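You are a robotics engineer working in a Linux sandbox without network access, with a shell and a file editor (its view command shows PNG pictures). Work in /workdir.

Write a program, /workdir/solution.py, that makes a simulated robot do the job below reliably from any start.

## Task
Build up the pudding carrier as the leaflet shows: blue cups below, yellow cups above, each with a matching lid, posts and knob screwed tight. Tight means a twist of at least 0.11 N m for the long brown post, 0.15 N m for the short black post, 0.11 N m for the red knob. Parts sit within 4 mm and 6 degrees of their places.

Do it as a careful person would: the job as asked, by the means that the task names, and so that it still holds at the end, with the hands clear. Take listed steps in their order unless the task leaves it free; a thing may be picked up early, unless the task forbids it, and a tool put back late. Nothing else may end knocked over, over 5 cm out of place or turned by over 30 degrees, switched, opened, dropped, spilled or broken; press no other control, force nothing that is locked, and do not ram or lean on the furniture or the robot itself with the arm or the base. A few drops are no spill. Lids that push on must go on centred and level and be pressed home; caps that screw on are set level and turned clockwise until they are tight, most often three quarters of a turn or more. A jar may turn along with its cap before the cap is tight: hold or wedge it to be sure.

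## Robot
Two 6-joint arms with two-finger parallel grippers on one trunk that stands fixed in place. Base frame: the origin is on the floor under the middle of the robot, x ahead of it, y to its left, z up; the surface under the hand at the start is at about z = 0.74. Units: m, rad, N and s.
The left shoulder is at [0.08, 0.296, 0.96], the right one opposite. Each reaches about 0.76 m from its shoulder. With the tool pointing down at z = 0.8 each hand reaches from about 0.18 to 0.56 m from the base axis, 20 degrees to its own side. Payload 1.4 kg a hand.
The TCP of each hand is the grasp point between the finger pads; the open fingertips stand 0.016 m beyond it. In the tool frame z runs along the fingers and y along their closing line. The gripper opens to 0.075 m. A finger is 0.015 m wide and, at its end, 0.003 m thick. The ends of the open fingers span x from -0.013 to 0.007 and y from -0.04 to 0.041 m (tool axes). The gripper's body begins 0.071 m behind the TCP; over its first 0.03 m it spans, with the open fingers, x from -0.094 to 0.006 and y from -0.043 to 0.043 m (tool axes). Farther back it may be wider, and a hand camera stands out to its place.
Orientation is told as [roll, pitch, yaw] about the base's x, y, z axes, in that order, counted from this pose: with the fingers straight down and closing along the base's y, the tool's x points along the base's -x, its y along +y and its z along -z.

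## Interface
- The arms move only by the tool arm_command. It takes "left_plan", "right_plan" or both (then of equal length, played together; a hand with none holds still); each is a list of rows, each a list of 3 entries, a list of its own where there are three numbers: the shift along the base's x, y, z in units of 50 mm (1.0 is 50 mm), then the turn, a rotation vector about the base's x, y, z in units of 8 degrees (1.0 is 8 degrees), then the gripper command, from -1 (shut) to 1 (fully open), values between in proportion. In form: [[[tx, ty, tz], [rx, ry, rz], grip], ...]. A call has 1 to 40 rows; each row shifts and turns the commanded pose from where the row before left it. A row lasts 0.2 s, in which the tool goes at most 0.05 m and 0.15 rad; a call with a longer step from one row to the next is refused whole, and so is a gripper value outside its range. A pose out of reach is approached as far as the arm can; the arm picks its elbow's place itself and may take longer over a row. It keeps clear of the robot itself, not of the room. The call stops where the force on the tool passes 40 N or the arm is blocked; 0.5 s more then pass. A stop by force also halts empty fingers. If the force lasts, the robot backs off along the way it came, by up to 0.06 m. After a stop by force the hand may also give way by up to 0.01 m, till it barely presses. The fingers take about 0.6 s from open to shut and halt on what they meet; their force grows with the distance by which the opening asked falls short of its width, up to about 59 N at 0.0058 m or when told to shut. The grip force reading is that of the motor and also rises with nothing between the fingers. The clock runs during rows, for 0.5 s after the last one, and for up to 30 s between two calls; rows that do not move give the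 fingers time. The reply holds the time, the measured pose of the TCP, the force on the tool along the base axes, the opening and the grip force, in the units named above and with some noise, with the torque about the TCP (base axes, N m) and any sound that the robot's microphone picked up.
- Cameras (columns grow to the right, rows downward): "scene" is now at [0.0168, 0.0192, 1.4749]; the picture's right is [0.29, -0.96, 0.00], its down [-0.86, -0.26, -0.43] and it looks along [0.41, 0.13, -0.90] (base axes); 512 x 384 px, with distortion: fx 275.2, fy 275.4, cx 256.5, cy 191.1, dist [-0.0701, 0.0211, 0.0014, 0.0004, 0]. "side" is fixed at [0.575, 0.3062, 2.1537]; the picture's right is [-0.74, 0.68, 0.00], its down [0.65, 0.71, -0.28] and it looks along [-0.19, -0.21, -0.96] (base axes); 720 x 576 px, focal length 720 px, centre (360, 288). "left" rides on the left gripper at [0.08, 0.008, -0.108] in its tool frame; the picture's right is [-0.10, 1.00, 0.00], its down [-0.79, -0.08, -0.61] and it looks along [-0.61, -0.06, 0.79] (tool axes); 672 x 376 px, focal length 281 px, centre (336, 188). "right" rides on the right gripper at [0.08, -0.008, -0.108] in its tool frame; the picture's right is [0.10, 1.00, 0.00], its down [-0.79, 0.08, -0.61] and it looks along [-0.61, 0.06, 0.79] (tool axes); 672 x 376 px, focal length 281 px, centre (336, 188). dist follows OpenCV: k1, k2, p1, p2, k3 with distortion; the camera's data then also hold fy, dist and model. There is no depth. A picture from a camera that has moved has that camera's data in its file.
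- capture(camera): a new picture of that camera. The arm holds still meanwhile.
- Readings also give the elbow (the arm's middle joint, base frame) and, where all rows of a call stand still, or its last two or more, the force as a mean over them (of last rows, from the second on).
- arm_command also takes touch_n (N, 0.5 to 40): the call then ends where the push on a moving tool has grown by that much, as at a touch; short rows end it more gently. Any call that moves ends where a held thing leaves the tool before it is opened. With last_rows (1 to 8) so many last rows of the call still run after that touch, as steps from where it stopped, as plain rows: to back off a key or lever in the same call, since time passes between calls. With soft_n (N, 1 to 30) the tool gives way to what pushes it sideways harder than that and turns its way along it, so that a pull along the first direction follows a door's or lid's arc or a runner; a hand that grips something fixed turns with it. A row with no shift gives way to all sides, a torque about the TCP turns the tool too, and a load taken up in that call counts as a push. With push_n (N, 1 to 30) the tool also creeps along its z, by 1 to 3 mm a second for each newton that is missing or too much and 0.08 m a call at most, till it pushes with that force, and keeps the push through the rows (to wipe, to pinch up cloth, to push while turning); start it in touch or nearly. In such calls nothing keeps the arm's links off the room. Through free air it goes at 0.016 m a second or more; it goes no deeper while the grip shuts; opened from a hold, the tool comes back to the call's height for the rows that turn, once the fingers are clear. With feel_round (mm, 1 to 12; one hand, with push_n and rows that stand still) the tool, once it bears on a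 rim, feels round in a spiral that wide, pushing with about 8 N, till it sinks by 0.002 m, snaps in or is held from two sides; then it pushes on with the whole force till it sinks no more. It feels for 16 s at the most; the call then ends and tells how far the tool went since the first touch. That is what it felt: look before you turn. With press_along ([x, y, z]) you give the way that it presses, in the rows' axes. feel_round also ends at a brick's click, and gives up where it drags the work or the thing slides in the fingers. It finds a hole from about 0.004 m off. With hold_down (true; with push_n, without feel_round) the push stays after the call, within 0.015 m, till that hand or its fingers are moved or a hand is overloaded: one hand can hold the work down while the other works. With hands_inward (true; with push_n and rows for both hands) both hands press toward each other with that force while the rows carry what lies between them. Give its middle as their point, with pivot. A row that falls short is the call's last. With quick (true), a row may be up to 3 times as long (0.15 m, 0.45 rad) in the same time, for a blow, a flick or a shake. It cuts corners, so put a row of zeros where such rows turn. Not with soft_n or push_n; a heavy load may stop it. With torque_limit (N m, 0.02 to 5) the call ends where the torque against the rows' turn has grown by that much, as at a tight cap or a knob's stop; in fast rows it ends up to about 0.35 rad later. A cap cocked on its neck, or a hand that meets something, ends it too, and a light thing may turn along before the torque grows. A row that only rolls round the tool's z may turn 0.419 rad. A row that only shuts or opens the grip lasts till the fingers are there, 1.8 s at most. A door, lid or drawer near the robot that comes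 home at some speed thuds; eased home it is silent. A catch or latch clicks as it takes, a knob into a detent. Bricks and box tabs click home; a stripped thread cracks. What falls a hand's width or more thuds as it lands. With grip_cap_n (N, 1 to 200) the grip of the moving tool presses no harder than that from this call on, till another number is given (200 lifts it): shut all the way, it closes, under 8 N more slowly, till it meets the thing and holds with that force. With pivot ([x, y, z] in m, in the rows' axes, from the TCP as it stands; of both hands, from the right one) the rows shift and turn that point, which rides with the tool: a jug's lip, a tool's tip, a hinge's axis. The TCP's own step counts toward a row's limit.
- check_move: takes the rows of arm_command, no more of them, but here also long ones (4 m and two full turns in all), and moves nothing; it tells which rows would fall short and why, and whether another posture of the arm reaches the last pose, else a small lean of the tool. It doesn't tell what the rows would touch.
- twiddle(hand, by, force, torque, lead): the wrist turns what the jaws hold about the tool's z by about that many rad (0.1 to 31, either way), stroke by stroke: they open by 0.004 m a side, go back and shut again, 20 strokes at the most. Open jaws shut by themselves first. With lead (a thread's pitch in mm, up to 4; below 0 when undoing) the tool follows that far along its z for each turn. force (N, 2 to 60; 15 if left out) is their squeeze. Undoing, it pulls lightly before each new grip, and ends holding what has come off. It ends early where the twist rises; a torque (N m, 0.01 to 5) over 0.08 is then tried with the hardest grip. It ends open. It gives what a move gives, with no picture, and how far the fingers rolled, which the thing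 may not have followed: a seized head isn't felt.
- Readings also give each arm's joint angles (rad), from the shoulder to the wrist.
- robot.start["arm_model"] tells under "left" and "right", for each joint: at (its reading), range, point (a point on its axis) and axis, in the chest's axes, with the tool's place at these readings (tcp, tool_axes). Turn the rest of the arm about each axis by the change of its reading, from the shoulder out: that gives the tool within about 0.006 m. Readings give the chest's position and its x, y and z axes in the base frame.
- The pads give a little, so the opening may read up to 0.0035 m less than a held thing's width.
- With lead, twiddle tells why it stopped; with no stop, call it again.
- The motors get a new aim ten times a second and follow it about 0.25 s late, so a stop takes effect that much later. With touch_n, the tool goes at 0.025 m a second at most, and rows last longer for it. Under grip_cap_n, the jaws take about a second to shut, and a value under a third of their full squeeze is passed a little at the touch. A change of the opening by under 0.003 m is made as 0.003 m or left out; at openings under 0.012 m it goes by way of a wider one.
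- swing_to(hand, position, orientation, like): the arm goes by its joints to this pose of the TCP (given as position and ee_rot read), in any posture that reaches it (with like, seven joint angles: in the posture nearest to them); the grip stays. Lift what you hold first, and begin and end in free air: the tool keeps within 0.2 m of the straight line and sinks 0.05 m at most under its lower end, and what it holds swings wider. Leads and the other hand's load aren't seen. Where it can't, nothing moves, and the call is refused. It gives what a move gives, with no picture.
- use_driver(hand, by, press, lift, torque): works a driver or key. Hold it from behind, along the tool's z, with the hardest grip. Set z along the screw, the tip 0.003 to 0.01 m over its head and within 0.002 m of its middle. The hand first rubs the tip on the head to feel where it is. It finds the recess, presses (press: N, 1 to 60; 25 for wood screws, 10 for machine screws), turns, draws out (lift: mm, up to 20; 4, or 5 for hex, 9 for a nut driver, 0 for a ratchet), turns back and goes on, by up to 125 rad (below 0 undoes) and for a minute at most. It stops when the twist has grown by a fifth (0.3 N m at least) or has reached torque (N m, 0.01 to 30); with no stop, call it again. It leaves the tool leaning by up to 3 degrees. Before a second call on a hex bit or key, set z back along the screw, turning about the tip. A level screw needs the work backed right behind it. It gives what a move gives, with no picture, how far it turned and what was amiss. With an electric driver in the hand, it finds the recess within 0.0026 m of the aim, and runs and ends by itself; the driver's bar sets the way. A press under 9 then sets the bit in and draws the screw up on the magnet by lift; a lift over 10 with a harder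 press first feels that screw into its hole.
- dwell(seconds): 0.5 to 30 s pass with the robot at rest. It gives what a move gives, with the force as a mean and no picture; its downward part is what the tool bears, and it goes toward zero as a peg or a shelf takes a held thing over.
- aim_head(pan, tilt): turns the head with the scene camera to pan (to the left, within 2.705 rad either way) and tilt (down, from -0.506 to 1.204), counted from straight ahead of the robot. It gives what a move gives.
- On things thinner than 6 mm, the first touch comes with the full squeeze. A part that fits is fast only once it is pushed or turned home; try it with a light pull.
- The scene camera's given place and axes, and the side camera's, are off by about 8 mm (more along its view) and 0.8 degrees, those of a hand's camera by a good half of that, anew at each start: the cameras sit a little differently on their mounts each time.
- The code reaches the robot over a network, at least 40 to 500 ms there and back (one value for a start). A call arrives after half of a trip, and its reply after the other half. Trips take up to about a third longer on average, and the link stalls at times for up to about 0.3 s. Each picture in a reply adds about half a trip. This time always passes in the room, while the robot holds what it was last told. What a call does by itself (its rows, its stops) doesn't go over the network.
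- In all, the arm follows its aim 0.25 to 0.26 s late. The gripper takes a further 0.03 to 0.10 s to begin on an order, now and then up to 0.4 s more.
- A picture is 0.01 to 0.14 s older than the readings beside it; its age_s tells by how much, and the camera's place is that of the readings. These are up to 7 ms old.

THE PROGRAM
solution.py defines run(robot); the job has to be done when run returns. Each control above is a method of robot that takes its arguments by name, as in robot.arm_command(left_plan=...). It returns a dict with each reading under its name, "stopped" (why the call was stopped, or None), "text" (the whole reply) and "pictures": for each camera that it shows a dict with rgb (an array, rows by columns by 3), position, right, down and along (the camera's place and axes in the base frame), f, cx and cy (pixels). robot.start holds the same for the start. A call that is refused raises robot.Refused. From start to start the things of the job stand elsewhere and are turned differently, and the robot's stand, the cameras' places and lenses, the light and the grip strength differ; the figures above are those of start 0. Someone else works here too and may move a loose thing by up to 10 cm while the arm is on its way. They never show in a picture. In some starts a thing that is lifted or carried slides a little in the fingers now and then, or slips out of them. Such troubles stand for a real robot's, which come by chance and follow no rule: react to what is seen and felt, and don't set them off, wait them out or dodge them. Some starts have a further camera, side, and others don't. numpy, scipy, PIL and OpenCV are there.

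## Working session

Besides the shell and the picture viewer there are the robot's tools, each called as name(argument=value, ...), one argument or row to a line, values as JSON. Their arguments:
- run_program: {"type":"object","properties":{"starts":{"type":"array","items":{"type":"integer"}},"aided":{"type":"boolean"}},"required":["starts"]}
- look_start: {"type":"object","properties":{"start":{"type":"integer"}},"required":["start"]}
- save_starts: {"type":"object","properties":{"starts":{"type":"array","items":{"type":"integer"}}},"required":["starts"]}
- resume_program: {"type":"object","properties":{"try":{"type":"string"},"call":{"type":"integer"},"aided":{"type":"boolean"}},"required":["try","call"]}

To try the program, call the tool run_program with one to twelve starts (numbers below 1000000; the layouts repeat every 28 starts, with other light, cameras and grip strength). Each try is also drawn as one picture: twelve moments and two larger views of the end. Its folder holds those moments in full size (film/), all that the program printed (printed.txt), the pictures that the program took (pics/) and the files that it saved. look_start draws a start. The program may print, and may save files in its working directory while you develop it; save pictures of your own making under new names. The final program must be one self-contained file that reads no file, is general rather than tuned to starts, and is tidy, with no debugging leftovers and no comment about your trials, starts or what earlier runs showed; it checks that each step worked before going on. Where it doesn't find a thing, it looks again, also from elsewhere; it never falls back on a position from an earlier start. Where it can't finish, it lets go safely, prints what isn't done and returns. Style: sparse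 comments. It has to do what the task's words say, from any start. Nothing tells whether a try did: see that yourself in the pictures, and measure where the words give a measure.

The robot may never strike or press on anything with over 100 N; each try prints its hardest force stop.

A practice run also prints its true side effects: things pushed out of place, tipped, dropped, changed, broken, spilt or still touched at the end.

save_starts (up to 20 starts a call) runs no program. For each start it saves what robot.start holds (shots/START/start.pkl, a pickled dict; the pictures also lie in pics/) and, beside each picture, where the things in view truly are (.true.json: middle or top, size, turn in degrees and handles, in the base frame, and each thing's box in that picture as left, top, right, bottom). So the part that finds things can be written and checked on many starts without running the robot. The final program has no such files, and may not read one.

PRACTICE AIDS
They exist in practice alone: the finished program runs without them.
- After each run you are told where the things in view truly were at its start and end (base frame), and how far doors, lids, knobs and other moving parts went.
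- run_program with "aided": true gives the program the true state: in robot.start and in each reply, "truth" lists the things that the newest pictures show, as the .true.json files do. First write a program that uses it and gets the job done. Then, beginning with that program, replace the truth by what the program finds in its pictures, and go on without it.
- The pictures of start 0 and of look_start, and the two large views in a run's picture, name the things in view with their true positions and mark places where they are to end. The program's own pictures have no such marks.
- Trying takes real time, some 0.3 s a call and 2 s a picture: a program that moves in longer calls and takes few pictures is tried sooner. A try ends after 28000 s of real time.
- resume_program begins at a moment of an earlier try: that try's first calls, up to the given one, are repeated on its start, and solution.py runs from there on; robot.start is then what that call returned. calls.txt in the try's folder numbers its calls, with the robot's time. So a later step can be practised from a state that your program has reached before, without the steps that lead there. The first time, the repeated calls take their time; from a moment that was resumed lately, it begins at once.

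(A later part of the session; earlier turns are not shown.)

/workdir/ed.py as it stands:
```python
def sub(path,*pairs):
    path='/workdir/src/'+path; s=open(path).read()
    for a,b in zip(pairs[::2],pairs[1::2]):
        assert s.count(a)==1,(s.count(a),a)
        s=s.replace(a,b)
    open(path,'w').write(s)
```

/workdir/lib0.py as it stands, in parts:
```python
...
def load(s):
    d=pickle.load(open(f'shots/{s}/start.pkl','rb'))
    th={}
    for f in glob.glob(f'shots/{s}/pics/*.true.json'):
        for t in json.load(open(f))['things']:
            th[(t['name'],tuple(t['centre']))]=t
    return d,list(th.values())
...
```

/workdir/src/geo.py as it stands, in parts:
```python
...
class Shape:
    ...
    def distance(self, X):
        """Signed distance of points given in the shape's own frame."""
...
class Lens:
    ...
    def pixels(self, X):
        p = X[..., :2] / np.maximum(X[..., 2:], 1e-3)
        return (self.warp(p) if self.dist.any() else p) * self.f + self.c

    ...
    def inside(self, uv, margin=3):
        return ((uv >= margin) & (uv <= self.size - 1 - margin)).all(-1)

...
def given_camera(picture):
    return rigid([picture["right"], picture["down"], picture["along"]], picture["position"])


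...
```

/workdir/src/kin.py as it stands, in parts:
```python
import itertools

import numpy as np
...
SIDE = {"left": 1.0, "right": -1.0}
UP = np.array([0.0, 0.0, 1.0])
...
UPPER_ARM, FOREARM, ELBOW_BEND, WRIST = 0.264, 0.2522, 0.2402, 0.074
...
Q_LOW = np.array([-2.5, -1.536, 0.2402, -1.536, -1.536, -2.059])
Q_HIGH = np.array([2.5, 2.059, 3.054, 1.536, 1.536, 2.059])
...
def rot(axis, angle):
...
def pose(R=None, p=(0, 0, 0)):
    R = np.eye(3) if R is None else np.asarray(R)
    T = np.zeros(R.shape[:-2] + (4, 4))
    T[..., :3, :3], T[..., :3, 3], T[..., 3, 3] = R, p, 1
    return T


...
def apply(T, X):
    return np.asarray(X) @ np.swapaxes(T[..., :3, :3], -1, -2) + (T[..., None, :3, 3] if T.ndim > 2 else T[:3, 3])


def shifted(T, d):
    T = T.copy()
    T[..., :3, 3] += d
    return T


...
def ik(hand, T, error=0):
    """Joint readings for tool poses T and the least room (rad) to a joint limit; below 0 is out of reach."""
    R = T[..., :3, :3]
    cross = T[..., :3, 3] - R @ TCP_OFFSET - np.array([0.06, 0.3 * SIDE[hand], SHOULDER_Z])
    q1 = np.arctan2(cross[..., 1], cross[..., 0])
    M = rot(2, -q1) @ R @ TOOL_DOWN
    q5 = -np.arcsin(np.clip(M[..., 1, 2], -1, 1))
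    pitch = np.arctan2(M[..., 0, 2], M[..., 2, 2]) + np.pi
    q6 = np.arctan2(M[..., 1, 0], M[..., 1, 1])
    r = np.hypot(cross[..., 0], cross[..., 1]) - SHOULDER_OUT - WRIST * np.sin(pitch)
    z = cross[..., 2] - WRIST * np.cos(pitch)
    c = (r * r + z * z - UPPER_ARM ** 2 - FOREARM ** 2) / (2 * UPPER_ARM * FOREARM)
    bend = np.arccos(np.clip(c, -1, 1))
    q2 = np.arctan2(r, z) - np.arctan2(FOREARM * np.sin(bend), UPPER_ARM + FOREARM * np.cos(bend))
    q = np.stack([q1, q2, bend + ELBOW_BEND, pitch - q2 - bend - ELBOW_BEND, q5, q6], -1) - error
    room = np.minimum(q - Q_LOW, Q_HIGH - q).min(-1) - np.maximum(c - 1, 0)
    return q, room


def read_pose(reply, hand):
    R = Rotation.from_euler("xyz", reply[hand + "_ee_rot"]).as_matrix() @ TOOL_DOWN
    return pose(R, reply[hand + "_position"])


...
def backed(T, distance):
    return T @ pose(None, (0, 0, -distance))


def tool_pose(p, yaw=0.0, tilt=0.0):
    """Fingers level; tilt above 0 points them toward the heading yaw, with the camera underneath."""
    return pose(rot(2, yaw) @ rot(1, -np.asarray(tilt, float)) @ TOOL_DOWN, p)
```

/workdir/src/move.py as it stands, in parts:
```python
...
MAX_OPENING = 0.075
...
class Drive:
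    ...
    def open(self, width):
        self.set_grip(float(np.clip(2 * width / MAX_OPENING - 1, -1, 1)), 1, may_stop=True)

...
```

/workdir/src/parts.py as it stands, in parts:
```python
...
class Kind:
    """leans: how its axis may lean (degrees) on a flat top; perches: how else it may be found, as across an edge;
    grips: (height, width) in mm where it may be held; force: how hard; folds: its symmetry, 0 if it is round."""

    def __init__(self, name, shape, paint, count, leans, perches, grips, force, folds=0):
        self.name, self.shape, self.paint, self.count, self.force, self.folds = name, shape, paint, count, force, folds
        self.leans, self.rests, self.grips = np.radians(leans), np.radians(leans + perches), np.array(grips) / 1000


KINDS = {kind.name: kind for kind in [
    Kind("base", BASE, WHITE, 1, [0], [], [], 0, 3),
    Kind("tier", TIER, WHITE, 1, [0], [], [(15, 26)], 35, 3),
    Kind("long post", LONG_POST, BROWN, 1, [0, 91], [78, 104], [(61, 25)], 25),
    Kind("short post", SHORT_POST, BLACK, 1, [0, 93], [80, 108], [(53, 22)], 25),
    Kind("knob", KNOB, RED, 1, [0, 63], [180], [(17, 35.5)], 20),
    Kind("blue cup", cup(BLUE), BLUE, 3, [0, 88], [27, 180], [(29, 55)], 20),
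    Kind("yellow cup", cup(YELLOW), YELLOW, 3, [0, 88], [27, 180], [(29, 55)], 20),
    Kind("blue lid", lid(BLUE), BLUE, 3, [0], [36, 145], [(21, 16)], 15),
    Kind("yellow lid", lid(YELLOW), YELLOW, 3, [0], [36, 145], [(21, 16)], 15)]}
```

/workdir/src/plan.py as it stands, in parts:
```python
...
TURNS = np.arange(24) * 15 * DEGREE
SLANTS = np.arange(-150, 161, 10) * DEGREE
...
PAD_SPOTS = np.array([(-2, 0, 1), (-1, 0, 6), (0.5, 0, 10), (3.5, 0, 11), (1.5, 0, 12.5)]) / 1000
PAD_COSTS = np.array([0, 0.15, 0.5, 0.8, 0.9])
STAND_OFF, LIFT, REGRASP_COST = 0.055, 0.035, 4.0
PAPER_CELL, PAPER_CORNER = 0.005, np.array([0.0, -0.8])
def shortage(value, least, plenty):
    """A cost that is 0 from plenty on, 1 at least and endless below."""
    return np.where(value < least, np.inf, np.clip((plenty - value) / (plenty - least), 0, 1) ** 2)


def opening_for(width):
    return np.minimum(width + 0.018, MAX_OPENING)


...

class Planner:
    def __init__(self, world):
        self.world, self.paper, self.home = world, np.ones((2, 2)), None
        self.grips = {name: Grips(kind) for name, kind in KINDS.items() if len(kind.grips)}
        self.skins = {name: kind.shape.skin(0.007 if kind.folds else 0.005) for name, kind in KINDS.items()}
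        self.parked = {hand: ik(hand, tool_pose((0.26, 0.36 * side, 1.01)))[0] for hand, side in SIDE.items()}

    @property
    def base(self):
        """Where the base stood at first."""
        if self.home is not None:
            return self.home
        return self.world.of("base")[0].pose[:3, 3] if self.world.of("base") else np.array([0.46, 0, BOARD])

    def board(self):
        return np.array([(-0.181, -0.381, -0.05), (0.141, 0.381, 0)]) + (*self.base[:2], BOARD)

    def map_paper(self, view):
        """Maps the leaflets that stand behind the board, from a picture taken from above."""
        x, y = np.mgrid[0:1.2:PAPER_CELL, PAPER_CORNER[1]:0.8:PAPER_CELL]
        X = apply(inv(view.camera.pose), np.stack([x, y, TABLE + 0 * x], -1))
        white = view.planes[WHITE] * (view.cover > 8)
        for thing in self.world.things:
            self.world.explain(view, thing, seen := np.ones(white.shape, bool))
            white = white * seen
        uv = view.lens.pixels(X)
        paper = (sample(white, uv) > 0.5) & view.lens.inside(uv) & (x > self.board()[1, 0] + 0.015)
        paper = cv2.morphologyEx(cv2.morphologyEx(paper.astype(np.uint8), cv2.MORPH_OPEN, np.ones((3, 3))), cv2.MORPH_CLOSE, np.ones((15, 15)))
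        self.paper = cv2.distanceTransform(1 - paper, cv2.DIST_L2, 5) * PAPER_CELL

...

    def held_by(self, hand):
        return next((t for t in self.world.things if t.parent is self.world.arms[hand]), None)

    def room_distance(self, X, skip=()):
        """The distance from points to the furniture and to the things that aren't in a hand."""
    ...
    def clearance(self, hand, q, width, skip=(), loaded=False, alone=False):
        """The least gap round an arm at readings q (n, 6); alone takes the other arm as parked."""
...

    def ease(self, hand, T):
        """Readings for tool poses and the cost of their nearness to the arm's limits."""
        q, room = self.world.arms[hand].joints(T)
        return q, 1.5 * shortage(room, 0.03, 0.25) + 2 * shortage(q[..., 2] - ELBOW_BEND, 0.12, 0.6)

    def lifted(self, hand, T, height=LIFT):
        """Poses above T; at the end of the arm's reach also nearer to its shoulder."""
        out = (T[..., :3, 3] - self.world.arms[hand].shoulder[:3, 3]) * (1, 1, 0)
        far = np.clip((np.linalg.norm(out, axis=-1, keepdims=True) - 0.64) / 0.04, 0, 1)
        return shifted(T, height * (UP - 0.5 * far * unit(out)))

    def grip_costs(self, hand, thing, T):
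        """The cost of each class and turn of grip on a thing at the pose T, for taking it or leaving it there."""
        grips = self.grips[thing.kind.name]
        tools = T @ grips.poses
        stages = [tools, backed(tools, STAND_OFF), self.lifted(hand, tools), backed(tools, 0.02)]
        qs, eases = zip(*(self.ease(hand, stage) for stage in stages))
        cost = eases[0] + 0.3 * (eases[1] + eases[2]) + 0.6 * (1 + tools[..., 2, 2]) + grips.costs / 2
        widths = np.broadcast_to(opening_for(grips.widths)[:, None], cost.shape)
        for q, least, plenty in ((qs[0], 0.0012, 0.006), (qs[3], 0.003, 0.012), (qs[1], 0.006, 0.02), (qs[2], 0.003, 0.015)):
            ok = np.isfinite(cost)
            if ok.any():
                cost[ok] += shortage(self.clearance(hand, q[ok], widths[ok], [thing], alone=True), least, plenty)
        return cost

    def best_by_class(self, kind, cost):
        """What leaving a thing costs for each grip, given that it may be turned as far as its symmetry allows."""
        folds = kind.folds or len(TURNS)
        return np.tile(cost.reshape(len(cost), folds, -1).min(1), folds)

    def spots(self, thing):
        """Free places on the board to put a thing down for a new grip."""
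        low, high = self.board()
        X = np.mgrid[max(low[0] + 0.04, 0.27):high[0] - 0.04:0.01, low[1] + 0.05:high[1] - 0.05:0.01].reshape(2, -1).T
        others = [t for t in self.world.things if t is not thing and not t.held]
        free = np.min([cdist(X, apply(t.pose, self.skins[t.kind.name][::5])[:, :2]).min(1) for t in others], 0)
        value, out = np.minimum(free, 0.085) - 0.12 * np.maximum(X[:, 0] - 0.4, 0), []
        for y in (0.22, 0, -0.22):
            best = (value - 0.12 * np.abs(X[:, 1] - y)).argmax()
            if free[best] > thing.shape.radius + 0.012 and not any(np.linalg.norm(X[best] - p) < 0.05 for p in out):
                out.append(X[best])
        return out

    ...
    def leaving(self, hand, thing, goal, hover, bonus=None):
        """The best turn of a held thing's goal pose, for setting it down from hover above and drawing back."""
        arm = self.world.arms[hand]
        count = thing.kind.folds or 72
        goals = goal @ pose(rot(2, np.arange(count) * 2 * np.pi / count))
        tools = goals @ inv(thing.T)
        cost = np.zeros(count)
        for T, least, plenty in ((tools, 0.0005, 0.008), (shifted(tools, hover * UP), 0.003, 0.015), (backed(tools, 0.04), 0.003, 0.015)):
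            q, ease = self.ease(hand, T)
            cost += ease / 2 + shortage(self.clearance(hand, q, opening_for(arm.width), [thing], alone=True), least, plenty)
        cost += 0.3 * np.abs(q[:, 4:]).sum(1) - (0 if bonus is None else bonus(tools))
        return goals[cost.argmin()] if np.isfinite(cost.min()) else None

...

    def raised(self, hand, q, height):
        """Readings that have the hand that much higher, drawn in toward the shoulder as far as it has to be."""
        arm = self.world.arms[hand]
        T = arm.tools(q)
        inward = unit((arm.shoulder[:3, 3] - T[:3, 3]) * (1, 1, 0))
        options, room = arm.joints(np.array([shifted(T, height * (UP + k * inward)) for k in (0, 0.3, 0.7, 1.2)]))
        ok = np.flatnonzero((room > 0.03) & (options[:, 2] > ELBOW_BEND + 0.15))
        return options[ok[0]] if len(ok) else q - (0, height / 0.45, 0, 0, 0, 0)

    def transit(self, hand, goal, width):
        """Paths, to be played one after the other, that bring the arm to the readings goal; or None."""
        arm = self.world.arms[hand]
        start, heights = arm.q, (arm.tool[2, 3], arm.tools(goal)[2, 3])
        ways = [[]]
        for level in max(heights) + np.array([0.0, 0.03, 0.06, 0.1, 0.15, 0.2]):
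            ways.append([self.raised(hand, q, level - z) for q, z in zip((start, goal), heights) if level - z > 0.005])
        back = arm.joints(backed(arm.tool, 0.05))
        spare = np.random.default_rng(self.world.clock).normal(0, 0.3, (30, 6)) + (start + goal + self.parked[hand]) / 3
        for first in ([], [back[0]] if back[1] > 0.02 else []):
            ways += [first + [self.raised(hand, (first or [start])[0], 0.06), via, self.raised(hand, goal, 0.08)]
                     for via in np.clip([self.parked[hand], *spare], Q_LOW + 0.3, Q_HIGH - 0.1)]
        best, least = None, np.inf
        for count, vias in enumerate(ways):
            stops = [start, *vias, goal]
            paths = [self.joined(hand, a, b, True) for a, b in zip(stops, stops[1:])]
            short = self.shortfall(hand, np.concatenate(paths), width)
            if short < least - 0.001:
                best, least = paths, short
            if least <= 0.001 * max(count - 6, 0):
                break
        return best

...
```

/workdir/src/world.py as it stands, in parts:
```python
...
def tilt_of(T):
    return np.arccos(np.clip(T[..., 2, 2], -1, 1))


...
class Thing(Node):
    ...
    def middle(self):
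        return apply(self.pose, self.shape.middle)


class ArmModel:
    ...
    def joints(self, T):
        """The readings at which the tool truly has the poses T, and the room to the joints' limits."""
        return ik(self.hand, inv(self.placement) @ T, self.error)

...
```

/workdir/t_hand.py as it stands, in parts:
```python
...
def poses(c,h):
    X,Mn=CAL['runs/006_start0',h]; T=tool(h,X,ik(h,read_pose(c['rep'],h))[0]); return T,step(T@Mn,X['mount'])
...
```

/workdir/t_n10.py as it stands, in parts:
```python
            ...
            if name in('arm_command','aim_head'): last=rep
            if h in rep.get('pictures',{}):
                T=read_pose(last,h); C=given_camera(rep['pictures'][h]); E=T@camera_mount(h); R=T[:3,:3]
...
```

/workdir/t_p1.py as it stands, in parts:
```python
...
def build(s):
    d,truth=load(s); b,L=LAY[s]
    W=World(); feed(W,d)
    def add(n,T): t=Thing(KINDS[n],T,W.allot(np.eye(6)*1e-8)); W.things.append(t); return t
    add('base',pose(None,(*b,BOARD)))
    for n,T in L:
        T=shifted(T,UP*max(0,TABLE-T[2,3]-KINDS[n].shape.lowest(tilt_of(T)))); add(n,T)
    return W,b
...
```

```bash
cd /workdir; cat > e1.py <<'E'
from ed import sub
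sub('plan.py','''        self.world, self.paper, self.home = world, np.ones((2, 2)), None
''','''        self.world, self.paper, self.home, self.imagined = world, np.ones((2, 2)), None, None
''','''    def held_by(self, hand):''','''    @property
    def obstacles(self):
        return [t for t in self.imagined or self.world.things if not t.held]

    @contextlib.contextmanager
    def imagining(self, things):
        before, self.imagined = self.imagined, things
        try:
            yield
        finally:
            self.imagined = before

    def held_by(self, hand):''','''        for thing in self.world.things:
            if not thing.held and thing not in skip:
                near''','''        for thing in self.obstacles:
            if thing not in skip:
                near''','''        widths = np.broadcast_to(opening_for(grips.widths)[:, None], cost.shape)
        for q, least, plenty in ((qs[0], 0.0012, 0.006), (qs[3], 0.003, 0.012), (qs[1], 0.006, 0.02), (qs[2], 0.003, 0.015)):
            ok = np.isfinite(cost)
            if ok.any():
                cost[ok] += shortage(self.clearance(hand, q[ok], widths[ok], [thing], alone=True), least, plenty)
        return cost
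''','''        shut = np.broadcast_to(grips.widths[:, None], cost.shape)
        wide = opening_for(shut)
        for q, widths, least, plenty in ((qs[0], wide, 0.0012, 0.006), (qs[0], shut, 0.0012, 0.005), (qs[3], wide, 0.003, 0.012),
                                         (qs[1], wide, 0.006, 0.02), (qs[2], shut, 0.003, 0.015)):
            ok = np.isfinite(cost)
            if ok.any():
                cost[ok] += shortage(self.clearance(hand, q[ok], widths[ok], [thing], alone=True), least, plenty)
        return cost
''','''        others = [t for t in self.world.things if t is not thing and not t.held]
''','''        others = [t for t in self.obstacles if t is not thing]
''','''        for T, least, plenty in ((tools, 0.0005, 0.008), (shifted(tools, hover * UP), 0.003, 0.015), (backed(tools, 0.04), 0.003, 0.015)):
            q, ease = self.ease(hand, T)
            cost += ease / 2 + shortage(self.clearance(hand, q, opening_for(arm.width), [thing], alone=True), least, plenty)
''','''        wide = opening_for(arm.width)
        for T, width, least, plenty in ((tools, wide, 0.0005, 0.008), (tools, arm.width, 0.0005, 0.008),
                                        (shifted(tools, hover * UP), arm.width, 0.003, 0.015), (backed(tools, 0.04), wide, 0.003, 0.015)):
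            q, ease = self.ease(hand, T)
            cost += ease / 2 + shortage(self.clearance(hand, q, width, [thing], alone=True), least, plenty)
''')
sub('kin.py','import itertools\n','import contextlib\nimport itertools\n')
E
python3 e1.py
cat > t_p4.py <<'E'
from t_p1 import *
# pick feasibility of every thing, bare base only / alone
for s in range(28):
    W,b=build(s); P=Planner(W) if s==0 else P; P.world=W; res=[]
    for t in W.things[1:]:
        c=min(P.grip_costs(h,t,t.pose).min() for h in SIDE)
        if c>3.5:
            with P.imagining([t]): c2=min(P.grip_costs(h,t,t.pose).min() for h in SIDE)
            R=min(np.hypot(t.middle[0]-.06,t.middle[1]-y) for y in(.3,-.3)); y=.3*np.sign(t.middle[1])
            res.append('%s %.1f/%.1f (%.2f,%.2f,%.3f R%.3f rel-az%.0f t%.0f)'%(t.kind.name,c,c2,*t.middle,R,(np.degrees(np.arctan2(t.T[1,2],t.T[0,2])-np.arctan2(t.middle[1]-y,t.middle[0]-.06))+180)%360-180,np.degrees(tilt_of(t.T))))
    if res: print(s,b,*res,sep='\n   ',flush=True)
E
time python3 t_p4.py
```

```text
1
   [0.53 0.05]
   long post inf/inf (0.69,0.12,0.754 R0.651 rel-az-74 t90)
2
   [0.53 0.  ]
   blue cup inf/inf (0.71,0.03,0.767 R0.706 rel-az20 t88)
3
   [ 0.53 -0.1 ]
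   yellow cup inf/0.3 (0.69,-0.03,0.769 R0.682 rel-az-23 t28)
   short post inf/inf (0.34,-0.18,0.760 R0.303 rel-az-20 t112)
5
   [0.53 0.  ]
   short post inf/inf (0.69,0.08,0.758 R0.672 rel-az-30 t106)
8
   [ 0.48 -0.1 ]
   long post inf/inf (0.61,-0.01,0.767 R0.625 rel-az-109 t91)
10
   [0.38 0.  ]
   yellow lid inf/inf (0.19,0.33,0.762 R0.132 rel-az166 t37)
   knob inf/inf (0.18,-0.15,0.757 R0.189 rel-az1 t63)
13
   [ 0.53 -0.05]
   long post inf/1.6 (0.67,0.07,0.767 R0.651 rel-az-137 t75)
22
   [ 0.53 -0.1 ]
   yellow cup inf/1.7 (0.71,-0.05,0.767 R0.698 rel-az-23 t88)
real	1m12.808s
user	1m11.615s
sys	0m1.035s
```

```bash
cd /workdir; cat > t_v9.py <<'E'
from t_p1 import *
ims=[]
for s,c in ((1,(.69,.12,.754)),(2,(.71,.03,.767)),(3,(.34,-.18,.76)),(3,(.69,-.03,.77)),(5,(.69,.08,.758)),(8,(.61,-.01,.767)),(10,(.19,.33,.762)),(10,(.18,-.15,.757)),(13,(.67,.07,.767)),(22,(.71,-.05,.767)),(4,(.66,.1,.76)),(14,(.4,0,.76))):
    d,_=load(s); best=None
    for cam,p in d['pictures'].items():
        L=Lens(p); X=apply(inv(given_camera(p)),c); uv=L.pixels(X); k=L.f[0]/X[2]
        if X[2]>0 and L.inside(uv,10) and cam!='side' and (best is None or k>best[0]): best=k,cam,uv,p
    k,cam,uv,p=best; h=int(k*.13); im=np.pad(p['rgb'],((h,h),(h,h),(0,0)))[int(uv[1]):int(uv[1])+2*h,int(uv[0]):int(uv[0])+2*h,::-1]
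    im=cv2.resize(im,(330,330),interpolation=cv2.INTER_CUBIC); im=(255*(im/255)**.7).astype(np.uint8)
    if cam!='scene': im=im[::-1,::-1].copy()
    cv2.putText(im,'%d %s'%(s,cam),(4,16),0,.55,(255,255,255),2); ims.append(im)
cv2.imwrite('v/m.png',np.vstack([np.hstack(ims[i:i+4]) for i in (0,4,8)]))
E
python3 t_v9.py
```

```text
(no output)
```

View /workdir/v/m.png

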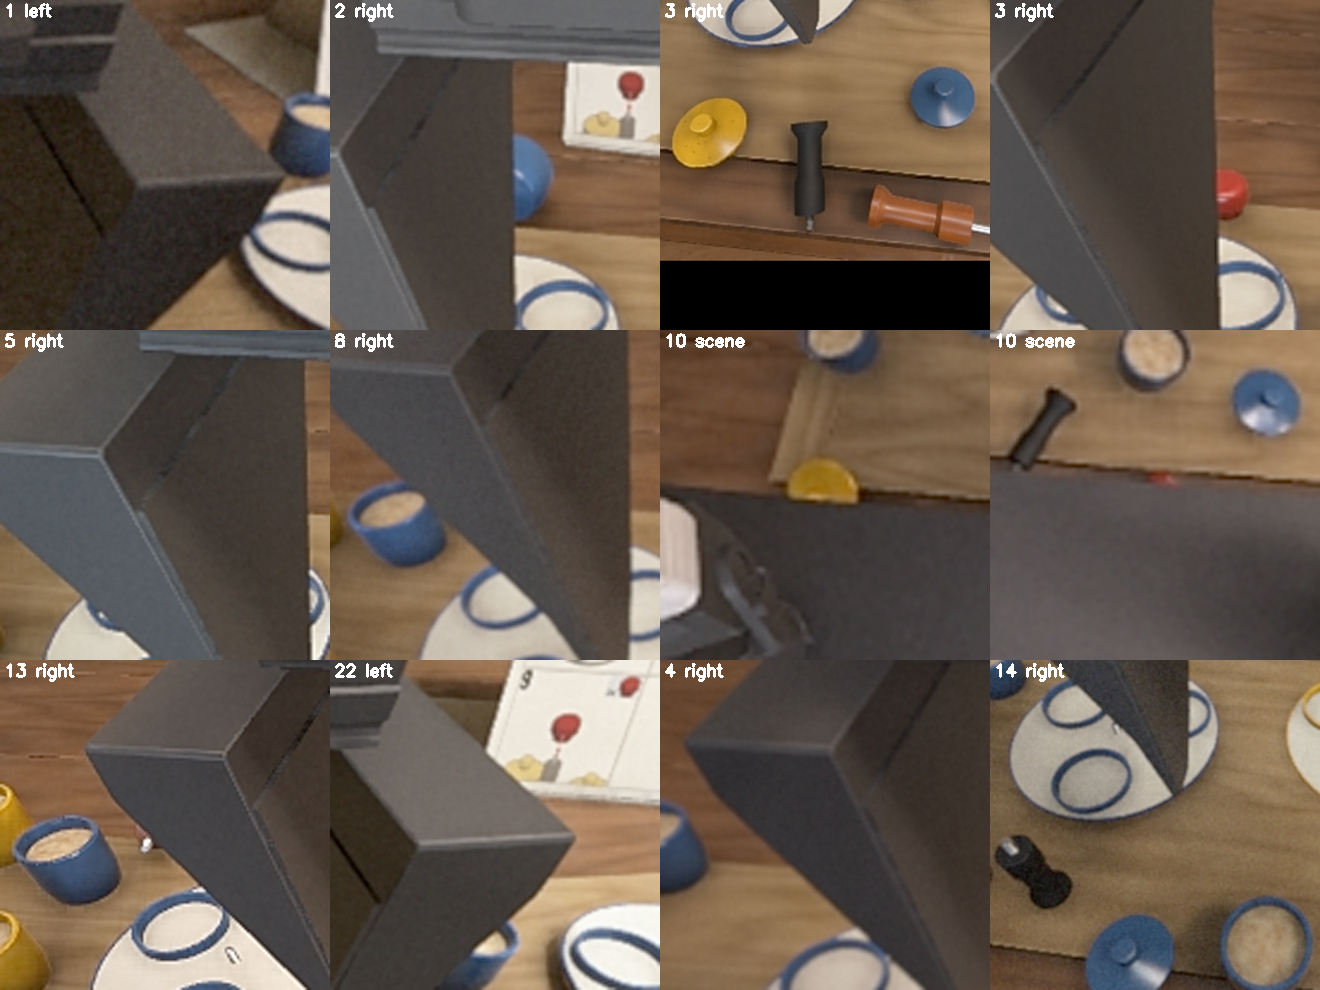

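```bash
cd /workdir; cat > e1.py <<'E'
from ed import sub
sub('parts.py','''    grips: (height, width) in mm where it may be held; force: how hard; folds: its symmetry, 0 if it is round."""

    def __init__(self, name, shape, paint, count, leans, perches, grips, force, folds=0):
        self.name, self.shape, self.paint, self.count, self.force, self.folds = name, shape, paint, count, force, folds
        self.leans, self.rests, self.grips = np.radians(leans), np.radians(leans + perches), np.array(grips) / 1000
''','''    bands: (low, high, width) in mm where it may be held, the best first; force: how hard; folds: its symmetry, 0 if round."""

    def __init__(self, name, shape, paint, count, leans, perches, bands, force, folds=0):
        self.name, self.shape, self.paint, self.count, self.force, self.folds = name, shape, paint, count, force, folds
        self.leans, self.rests, self.bands = np.radians(leans), np.radians(leans + perches), np.array(bands) / 1000
''','[(15, 26)], 35','[(13, 17, 26)], 35','[(61, 25)], 25','[(55, 67, 25), (19, 39, 18)], 25','[(53, 22)], 25','[(47, 59, 22), (19, 31, 18)], 25',
'[0, 63], [180], [(17, 35.5)], 20','[0, 63, 90], [180], [(14.5, 19.5, 35.5), (3, 5, 24)], 20',
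'BLUE, 3, [0, 88], [27, 180], [(29, 55)]','BLUE, 3, [0, 88], [27, 180], [(20, 38, 55)]','YELLOW, 3, [0, 88], [27, 180], [(29, 55)]','YELLOW, 3, [0, 88], [27, 180], [(20, 38, 55)]',
'BLUE, 3, [0], [36, 145], [(21, 16)]','BLUE, 3, [0], [36, 145], [(19, 23, 16), (6.5, 7.5, 55)]','YELLOW, 3, [0], [36, 145], [(21, 16)]','YELLOW, 3, [0], [36, 145], [(19, 23, 16), (6.5, 7.5, 55)]')
sub('kin.py','''def read_pose(reply, hand):''','''def bend_of(q):
    return q[..., 2] - ELBOW_BEND


def drawn_in(q, bend):
    """The readings q with the wrist drawn toward the shoulder till the elbow has at least that bend."""
    return q + np.maximum(bend - bend_of(q), 0)[..., None] * (0, -0.49, 1, -0.51, 0, 0)


def room_of(q):
    return np.minimum(q - Q_LOW, Q_HIGH - q).min(-1)


def read_pose(reply, hand):''','''    room = np.minimum(q - Q_LOW, Q_HIGH - q).min(-1) - np.maximum(c - 1, 0)
    return q, room''','''    return q, room_of(q) - np.maximum(c - 1, 0)''')
E
python3 e1.py; python3 - <<'E'
import re
s=open('/workdir/src/plan.py').read()
a=s.index('def opening_for'); b=s.index('class Planner')
s=s[:a]+'''def opening_for(width, play=PLAY):
    return np.minimum(width + 2 * play, MAX_OPENING)


def hand_centres(width):
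    return HAND_BALLS[:, :3] + HAND_BALLS[:, 4:] * np.reshape(width, np.shape(width) + (1, 1)) / 2 * [0, 1, 0]


def finger_room(shape, holds, width, opening):
    """The least gap between a thing and the hand that comes up to it and nearly shuts on it."""
    stages = (holds, width + 0.006), (holds, opening), (backed(holds, 0.012), opening)
    return np.min([(shape.distance(hand_centres(w) @ T[:, :3, :3].swapaxes(1, 2) + T[:, None, :3, 3]) - HAND_BALLS[:, 3]).min(1) for T, w in stages], 0)


class Grips:
    """Ways to hold a kind of thing: tool poses in its frame, by class and by turn about its axis."""

    def __init__(self, poses, widths, openings, costs):
        self.poses, self.widths, self.openings, self.costs = map(np.array, (poses, widths, openings, costs))

    @classmethod
    def usual(cls, kind):
        low, high, width = kind.bands[0]
        rows = []
        for slant in SLANTS:
            found = 0
            for spot, cost in zip(PAD_SPOTS, PAD_COSTS):
                T = tool_pose((0, 0, (low + high) / 2), TURNS, slant) @ pose(None, -spot)
                fits = finger_room(kind.shape, T, width, opening_for(width)) > 0.001
                if fits.any() and found < 3:
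                    found += fits.all()
                    rows.append((T, width, opening_for(width), np.where(fits, cost + 0.5 * (slant < -0.05), np.inf)))
        return cls(*zip(*rows))


class Leg:
    """One carry: a hand takes a thing by the tool pose hold in the thing's frame and leaves it in the pose end."""

    def __init__(self, cost, hand=None, grips=None, index=None, end=None):
        self.cost, self.hand, self.end = cost, hand, end
        if np.isfinite(cost):
            self.hold, self.width, self.opening = grips.poses[index], grips.widths[index[0]], grips.openings[index[0]]

    def __lt__(self, other):
        return self.cost < other.cost


'''+s[b:]
s=s.replace('STAND_OFF, LIFT, REGRASP_COST = 0.055, 0.035, 4.0','PLAY, STAND_OFF, LIFT, REGRASP_COST = 0.009, 0.055, 0.035, 4.0')
s=s.replace('{name: Grips(kind) for name, kind in KINDS.items() if len(kind.grips)}','{name: Grips.usual(kind) for name, kind in KINDS.items() if len(kind.bands)}')
a=s.index('    def ease('); b=s.index('    def spots(')
s=s[:a]+'''    def ease(self, hand, T):
        """Readings for tool poses and the cost of their nearness to the arm's limits."""
        q, room = self.world.arms[hand].joints(T)
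        return q, 1.5 * shortage(room, 0.03, 0.25) + 2 * shortage(bend_of(q), 0.2, 0.7)

    def raised(self, hand, q, height):
        """Readings that have the hand that much higher, drawn in toward the shoulder as far as it has to be."""
        arm = self.world.arms[hand]
        return drawn_in(arm.joints(shifted(arm.tools(q), height * UP))[0], np.minimum(bend_of(q) + 2 * height, 0.5))

    def grip_costs(self, hand, thing, T, grips):
        """The cost of each class and turn of grip on a thing at the pose T, for taking it or leaving it there."""
        tools = T @ grips.poses
        (q, ease), (near, _), (far, far_ease) = (self.ease(hand, backed(tools, d)) for d in (0, 0.02, STAND_OFF))
        above = self.raised(hand, q, LIFT)
        cost = ease + 0.3 * far_ease + 0.5 * shortage(room_of(above), 0.03, 0.25) + 0.6 * (1 + tools[..., 2, 2]) + grips.costs / 2
        shut, wide = (np.broadcast_to(w[:, None], cost.shape) for w in (grips.widths, grips.openings))
        for at, widths, least, plenty in ((q, wide, 0.0012, 0.006), (q, shut, 0.0012, 0.005), (near, wide, 0.003, 0.012),
                                          (far, wide, 0.006, 0.02), (above, shut, 0.003, 0.015)):
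            ok = np.isfinite(cost)
            if ok.any():
                cost[ok] += shortage(self.clearance(hand, at[ok], widths[ok], [thing], alone=True), least, plenty)
        return cost

    def awkward_grip(self, hand, thing, band):
        """Searches freely for a grip on a thing that none of the usual ones reaches; gives its cost and the grip."""
        arm, (low, high, width) = self.world.arms[hand], band
        lower, upper = np.array([(low, -np.pi, -np.pi, -0.15, -0.006, 0, 0.004, -1), (high, np.pi, np.pi, 0.15, 0.004, 0.0125, PLAY, 1)])
        random = np.random.default_rng(self.world.clock)
        X, best = random.uniform(lower, upper, (30000, 8)), (np.inf, None)
        for scale in (0.1, 0.06, 0.04, 0.025, 0.015, 0):
            height, turn, slant, skew, x, z, play, bias = X.T
            x, opening = np.maximum(x, 0.9 * z - 0.0115), opening_for(width, play)
            holds = tool_pose(np.outer(height, UP), turn, slant) @ pose(rot(2, skew)) @ pose(None, -np.c_[x, bias * (play - 0.004), z])
            q, room = arm.joints(thing.pose @ holds)
            far, far_room = arm.joints(backed(thing.pose @ holds, STAND_OFF))
            lack = np.maximum(0.05 - np.minimum(room, far_room), 0) + np.maximum(0.2 - bend_of(q), 0) / 10 + np.maximum(arm.tools(q)[:, 2, 2] + 0.35, 0)
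            keep = np.argsort(lack)[:1000]
            X, holds, q, far, opening, lack = (a[keep] for a in (X, holds, q, far, opening, lack[:]))
            gaps = [self.clearance(hand, at, w, [thing], alone=True) - least for at, w, least in (
                (q, opening, 0), (far, opening, 0.005), (self.raised(hand, q, LIFT), opening, 0.003))]
            gap = np.min([*gaps, finger_room(thing.shape, holds, width, opening) - 0.001], 0)
            cost = (100 * lack + 600 * np.maximum(0.002 - gap, 0) + 100 * np.maximum(0.005 - gaps[0], 0) + 3 * np.maximum(0.45 - bend_of(q), 0)
                    + 20 * X[:, 3] ** 2 + (X[:, 5] / 0.012) ** 2 + 120 * (PLAY - X[:, 6]) + 0.3 * X[:, 7] ** 2)
            order = np.argsort(cost)[:30]
            k = order[0]
            if lack[k] < 0.003 and gap[k] > -0.002 and cost[k] < best[0]:
                best = cost[k], Grips([pose(rot(2, TURNS)) @ holds[k]], [width], [opening[k]], [0 * TURNS])
            self.why = np.r_[X[k, :4] * (1000, 57.3, 57.3, 57.3), X[k, 4:7] * 1000, X[k, 7]], cost[k], lack[k], bend_of(q[k]), np.array([g[k] for g in gaps] + [gap[k]]) * 1000, 180 - tilt_of(thing.pose @ holds[k]) / DEGREE  #dev
            X = np.repeat(X[order], 25, 0)
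            X = np.clip(X + scale * (upper - lower) * (2, 0.25, 0.25, 2, 2, 2, 2, 2) * random.normal(size=X.shape), lower - (0, 9, 9, 0, 0, 0, 0, 0), upper + (0, 9, 9, 0, 0, 0, 0, 0))
        return best

'''+s[b:]
a=s.index('    def raised(self, hand, q, height):\n        """Readings that have the hand that much higher, drawn in toward the shoulder as far as it has to be."""\n        arm = self.world.arms[hand]\n        T = arm.tools(q)'); b=s.index('    def transit(')
s=s[:a]+s[b:]
open('/workdir/src/plan.py','w').write(s)
E
cat > t_p5.py <<'E'
from t_p1 import *
np.set_printoptions(precision=1)
P=None
for s,n,c in ((1,'long post',(.69,.12)),(2,'blue cup',(.71,.03)),(3,'short post',(.34,-.18)),(3,'yellow cup',(.69,-.03)),(5,'short post',(.69,.08)),(8,'long post',(.61,0)),(10,'yellow lid',(.19,.33)),(10,'knob',(.18,-.15)),(13,'long post',(.67,.07)),(22,'yellow cup',(.71,-.05))):
    W,b=build(s); P=P or Planner(W); P.world=W; t=min(W.of(n),key=lambda t:np.linalg.norm(t.middle[:2]-c))
    print(s,n,'own gap %.1f'%(1000*P.room_distance(apply(t.pose,P.skins[n]),[t]).min()))
    for h in SIDE:
        for band in t.kind.bands:
            t0=time.time(); c,g=P.awkward_grip(h,t,band); w=P.why
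            if w[1]<12: print('   ',h,band*1000,'%.1f'%c,w[0],'cost %.1f lack %.3f bend %.2f'%w[1:4],w[4],'tilt %.0f'%w[5],'%.1fs'%(time.time()-t0))
E
python3 t_p5.py
```

```text
1 long post own gap 0.0Traceback (most recent call last):
  File "/workdir/t_p5.py", line 9, in <module>
    t0=time.time(); c,g=P.awkward_grip(h,t,band); w=P.why
                        ~~~~~~~~~~~~~~^^^^^^^^^^
  File "/workdir/src/plan.py", line 182, in awkward_grip
    holds = tool_pose(np.outer(height, UP), turn, slant) @ pose(rot(2, skew)) @ pose(None, -np.c_[x, bias * (play - 0.004), z])
                                                                                ~~~~^^^^^^^^^^^^^^^^^^^^^^^^^^^^^^^^^^^^^^^^^^^
  File "/workdir/src/kin.py", line 48, in pose
    T[..., :3, :3], T[..., :3, 3], T[..., 3, 3] = R, p, 1
                    ~^^^^^^^^^^^^
ValueError: could not broadcast input array from shape (30000,3) into shape (3,)
```

```bash
cd /workdir; ls; wc -l src/*.py
```

```text
crop.py
e1.py
ed.py
lib0.py
m.py
mont.py
pics
runs
shots
solution.py
src
start0
t.py
t_cal.py
t_cal2.py
t_cal3.py
t_cal3h.py
t_cal4.py
t_col.py
t_fing.py
t_fit.py
t_fr.py
t_hand.py
t_kin.py
t_n1.py
t_n10.py
t_n2.py
t_n3.py
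t_n4.py
t_n5.py
t_n6.py
t_n7.py
t_n8.py
t_n9.py
t_p1.py
t_p2.py
t_p3.py
t_p4.py
t_p5.py
t_shapefit.py
t_shapes.py
t_tp.py
t_v1.py
t_v2.py
t_v3.py
t_v9.py
t_w1.py
t_w2.py
tools_dump.py
tools_dump2.py
v
    80 src/body.py
    29 src/dev.py
    26 src/devlog.py
    34 src/devview.py
    28 src/exp0.py
   201 src/geo.py
   130 src/geo_old.py
   116 src/handle.py
    72 src/job.py
   184 src/kin.py
   107 src/look.py
   143 src/move.py
    52 src/parts.py
   344 src/plan.py
    80 src/screw.py
   177 src/see.py
    94 src/see0.py
   444 src/world.py
  2341 total
```

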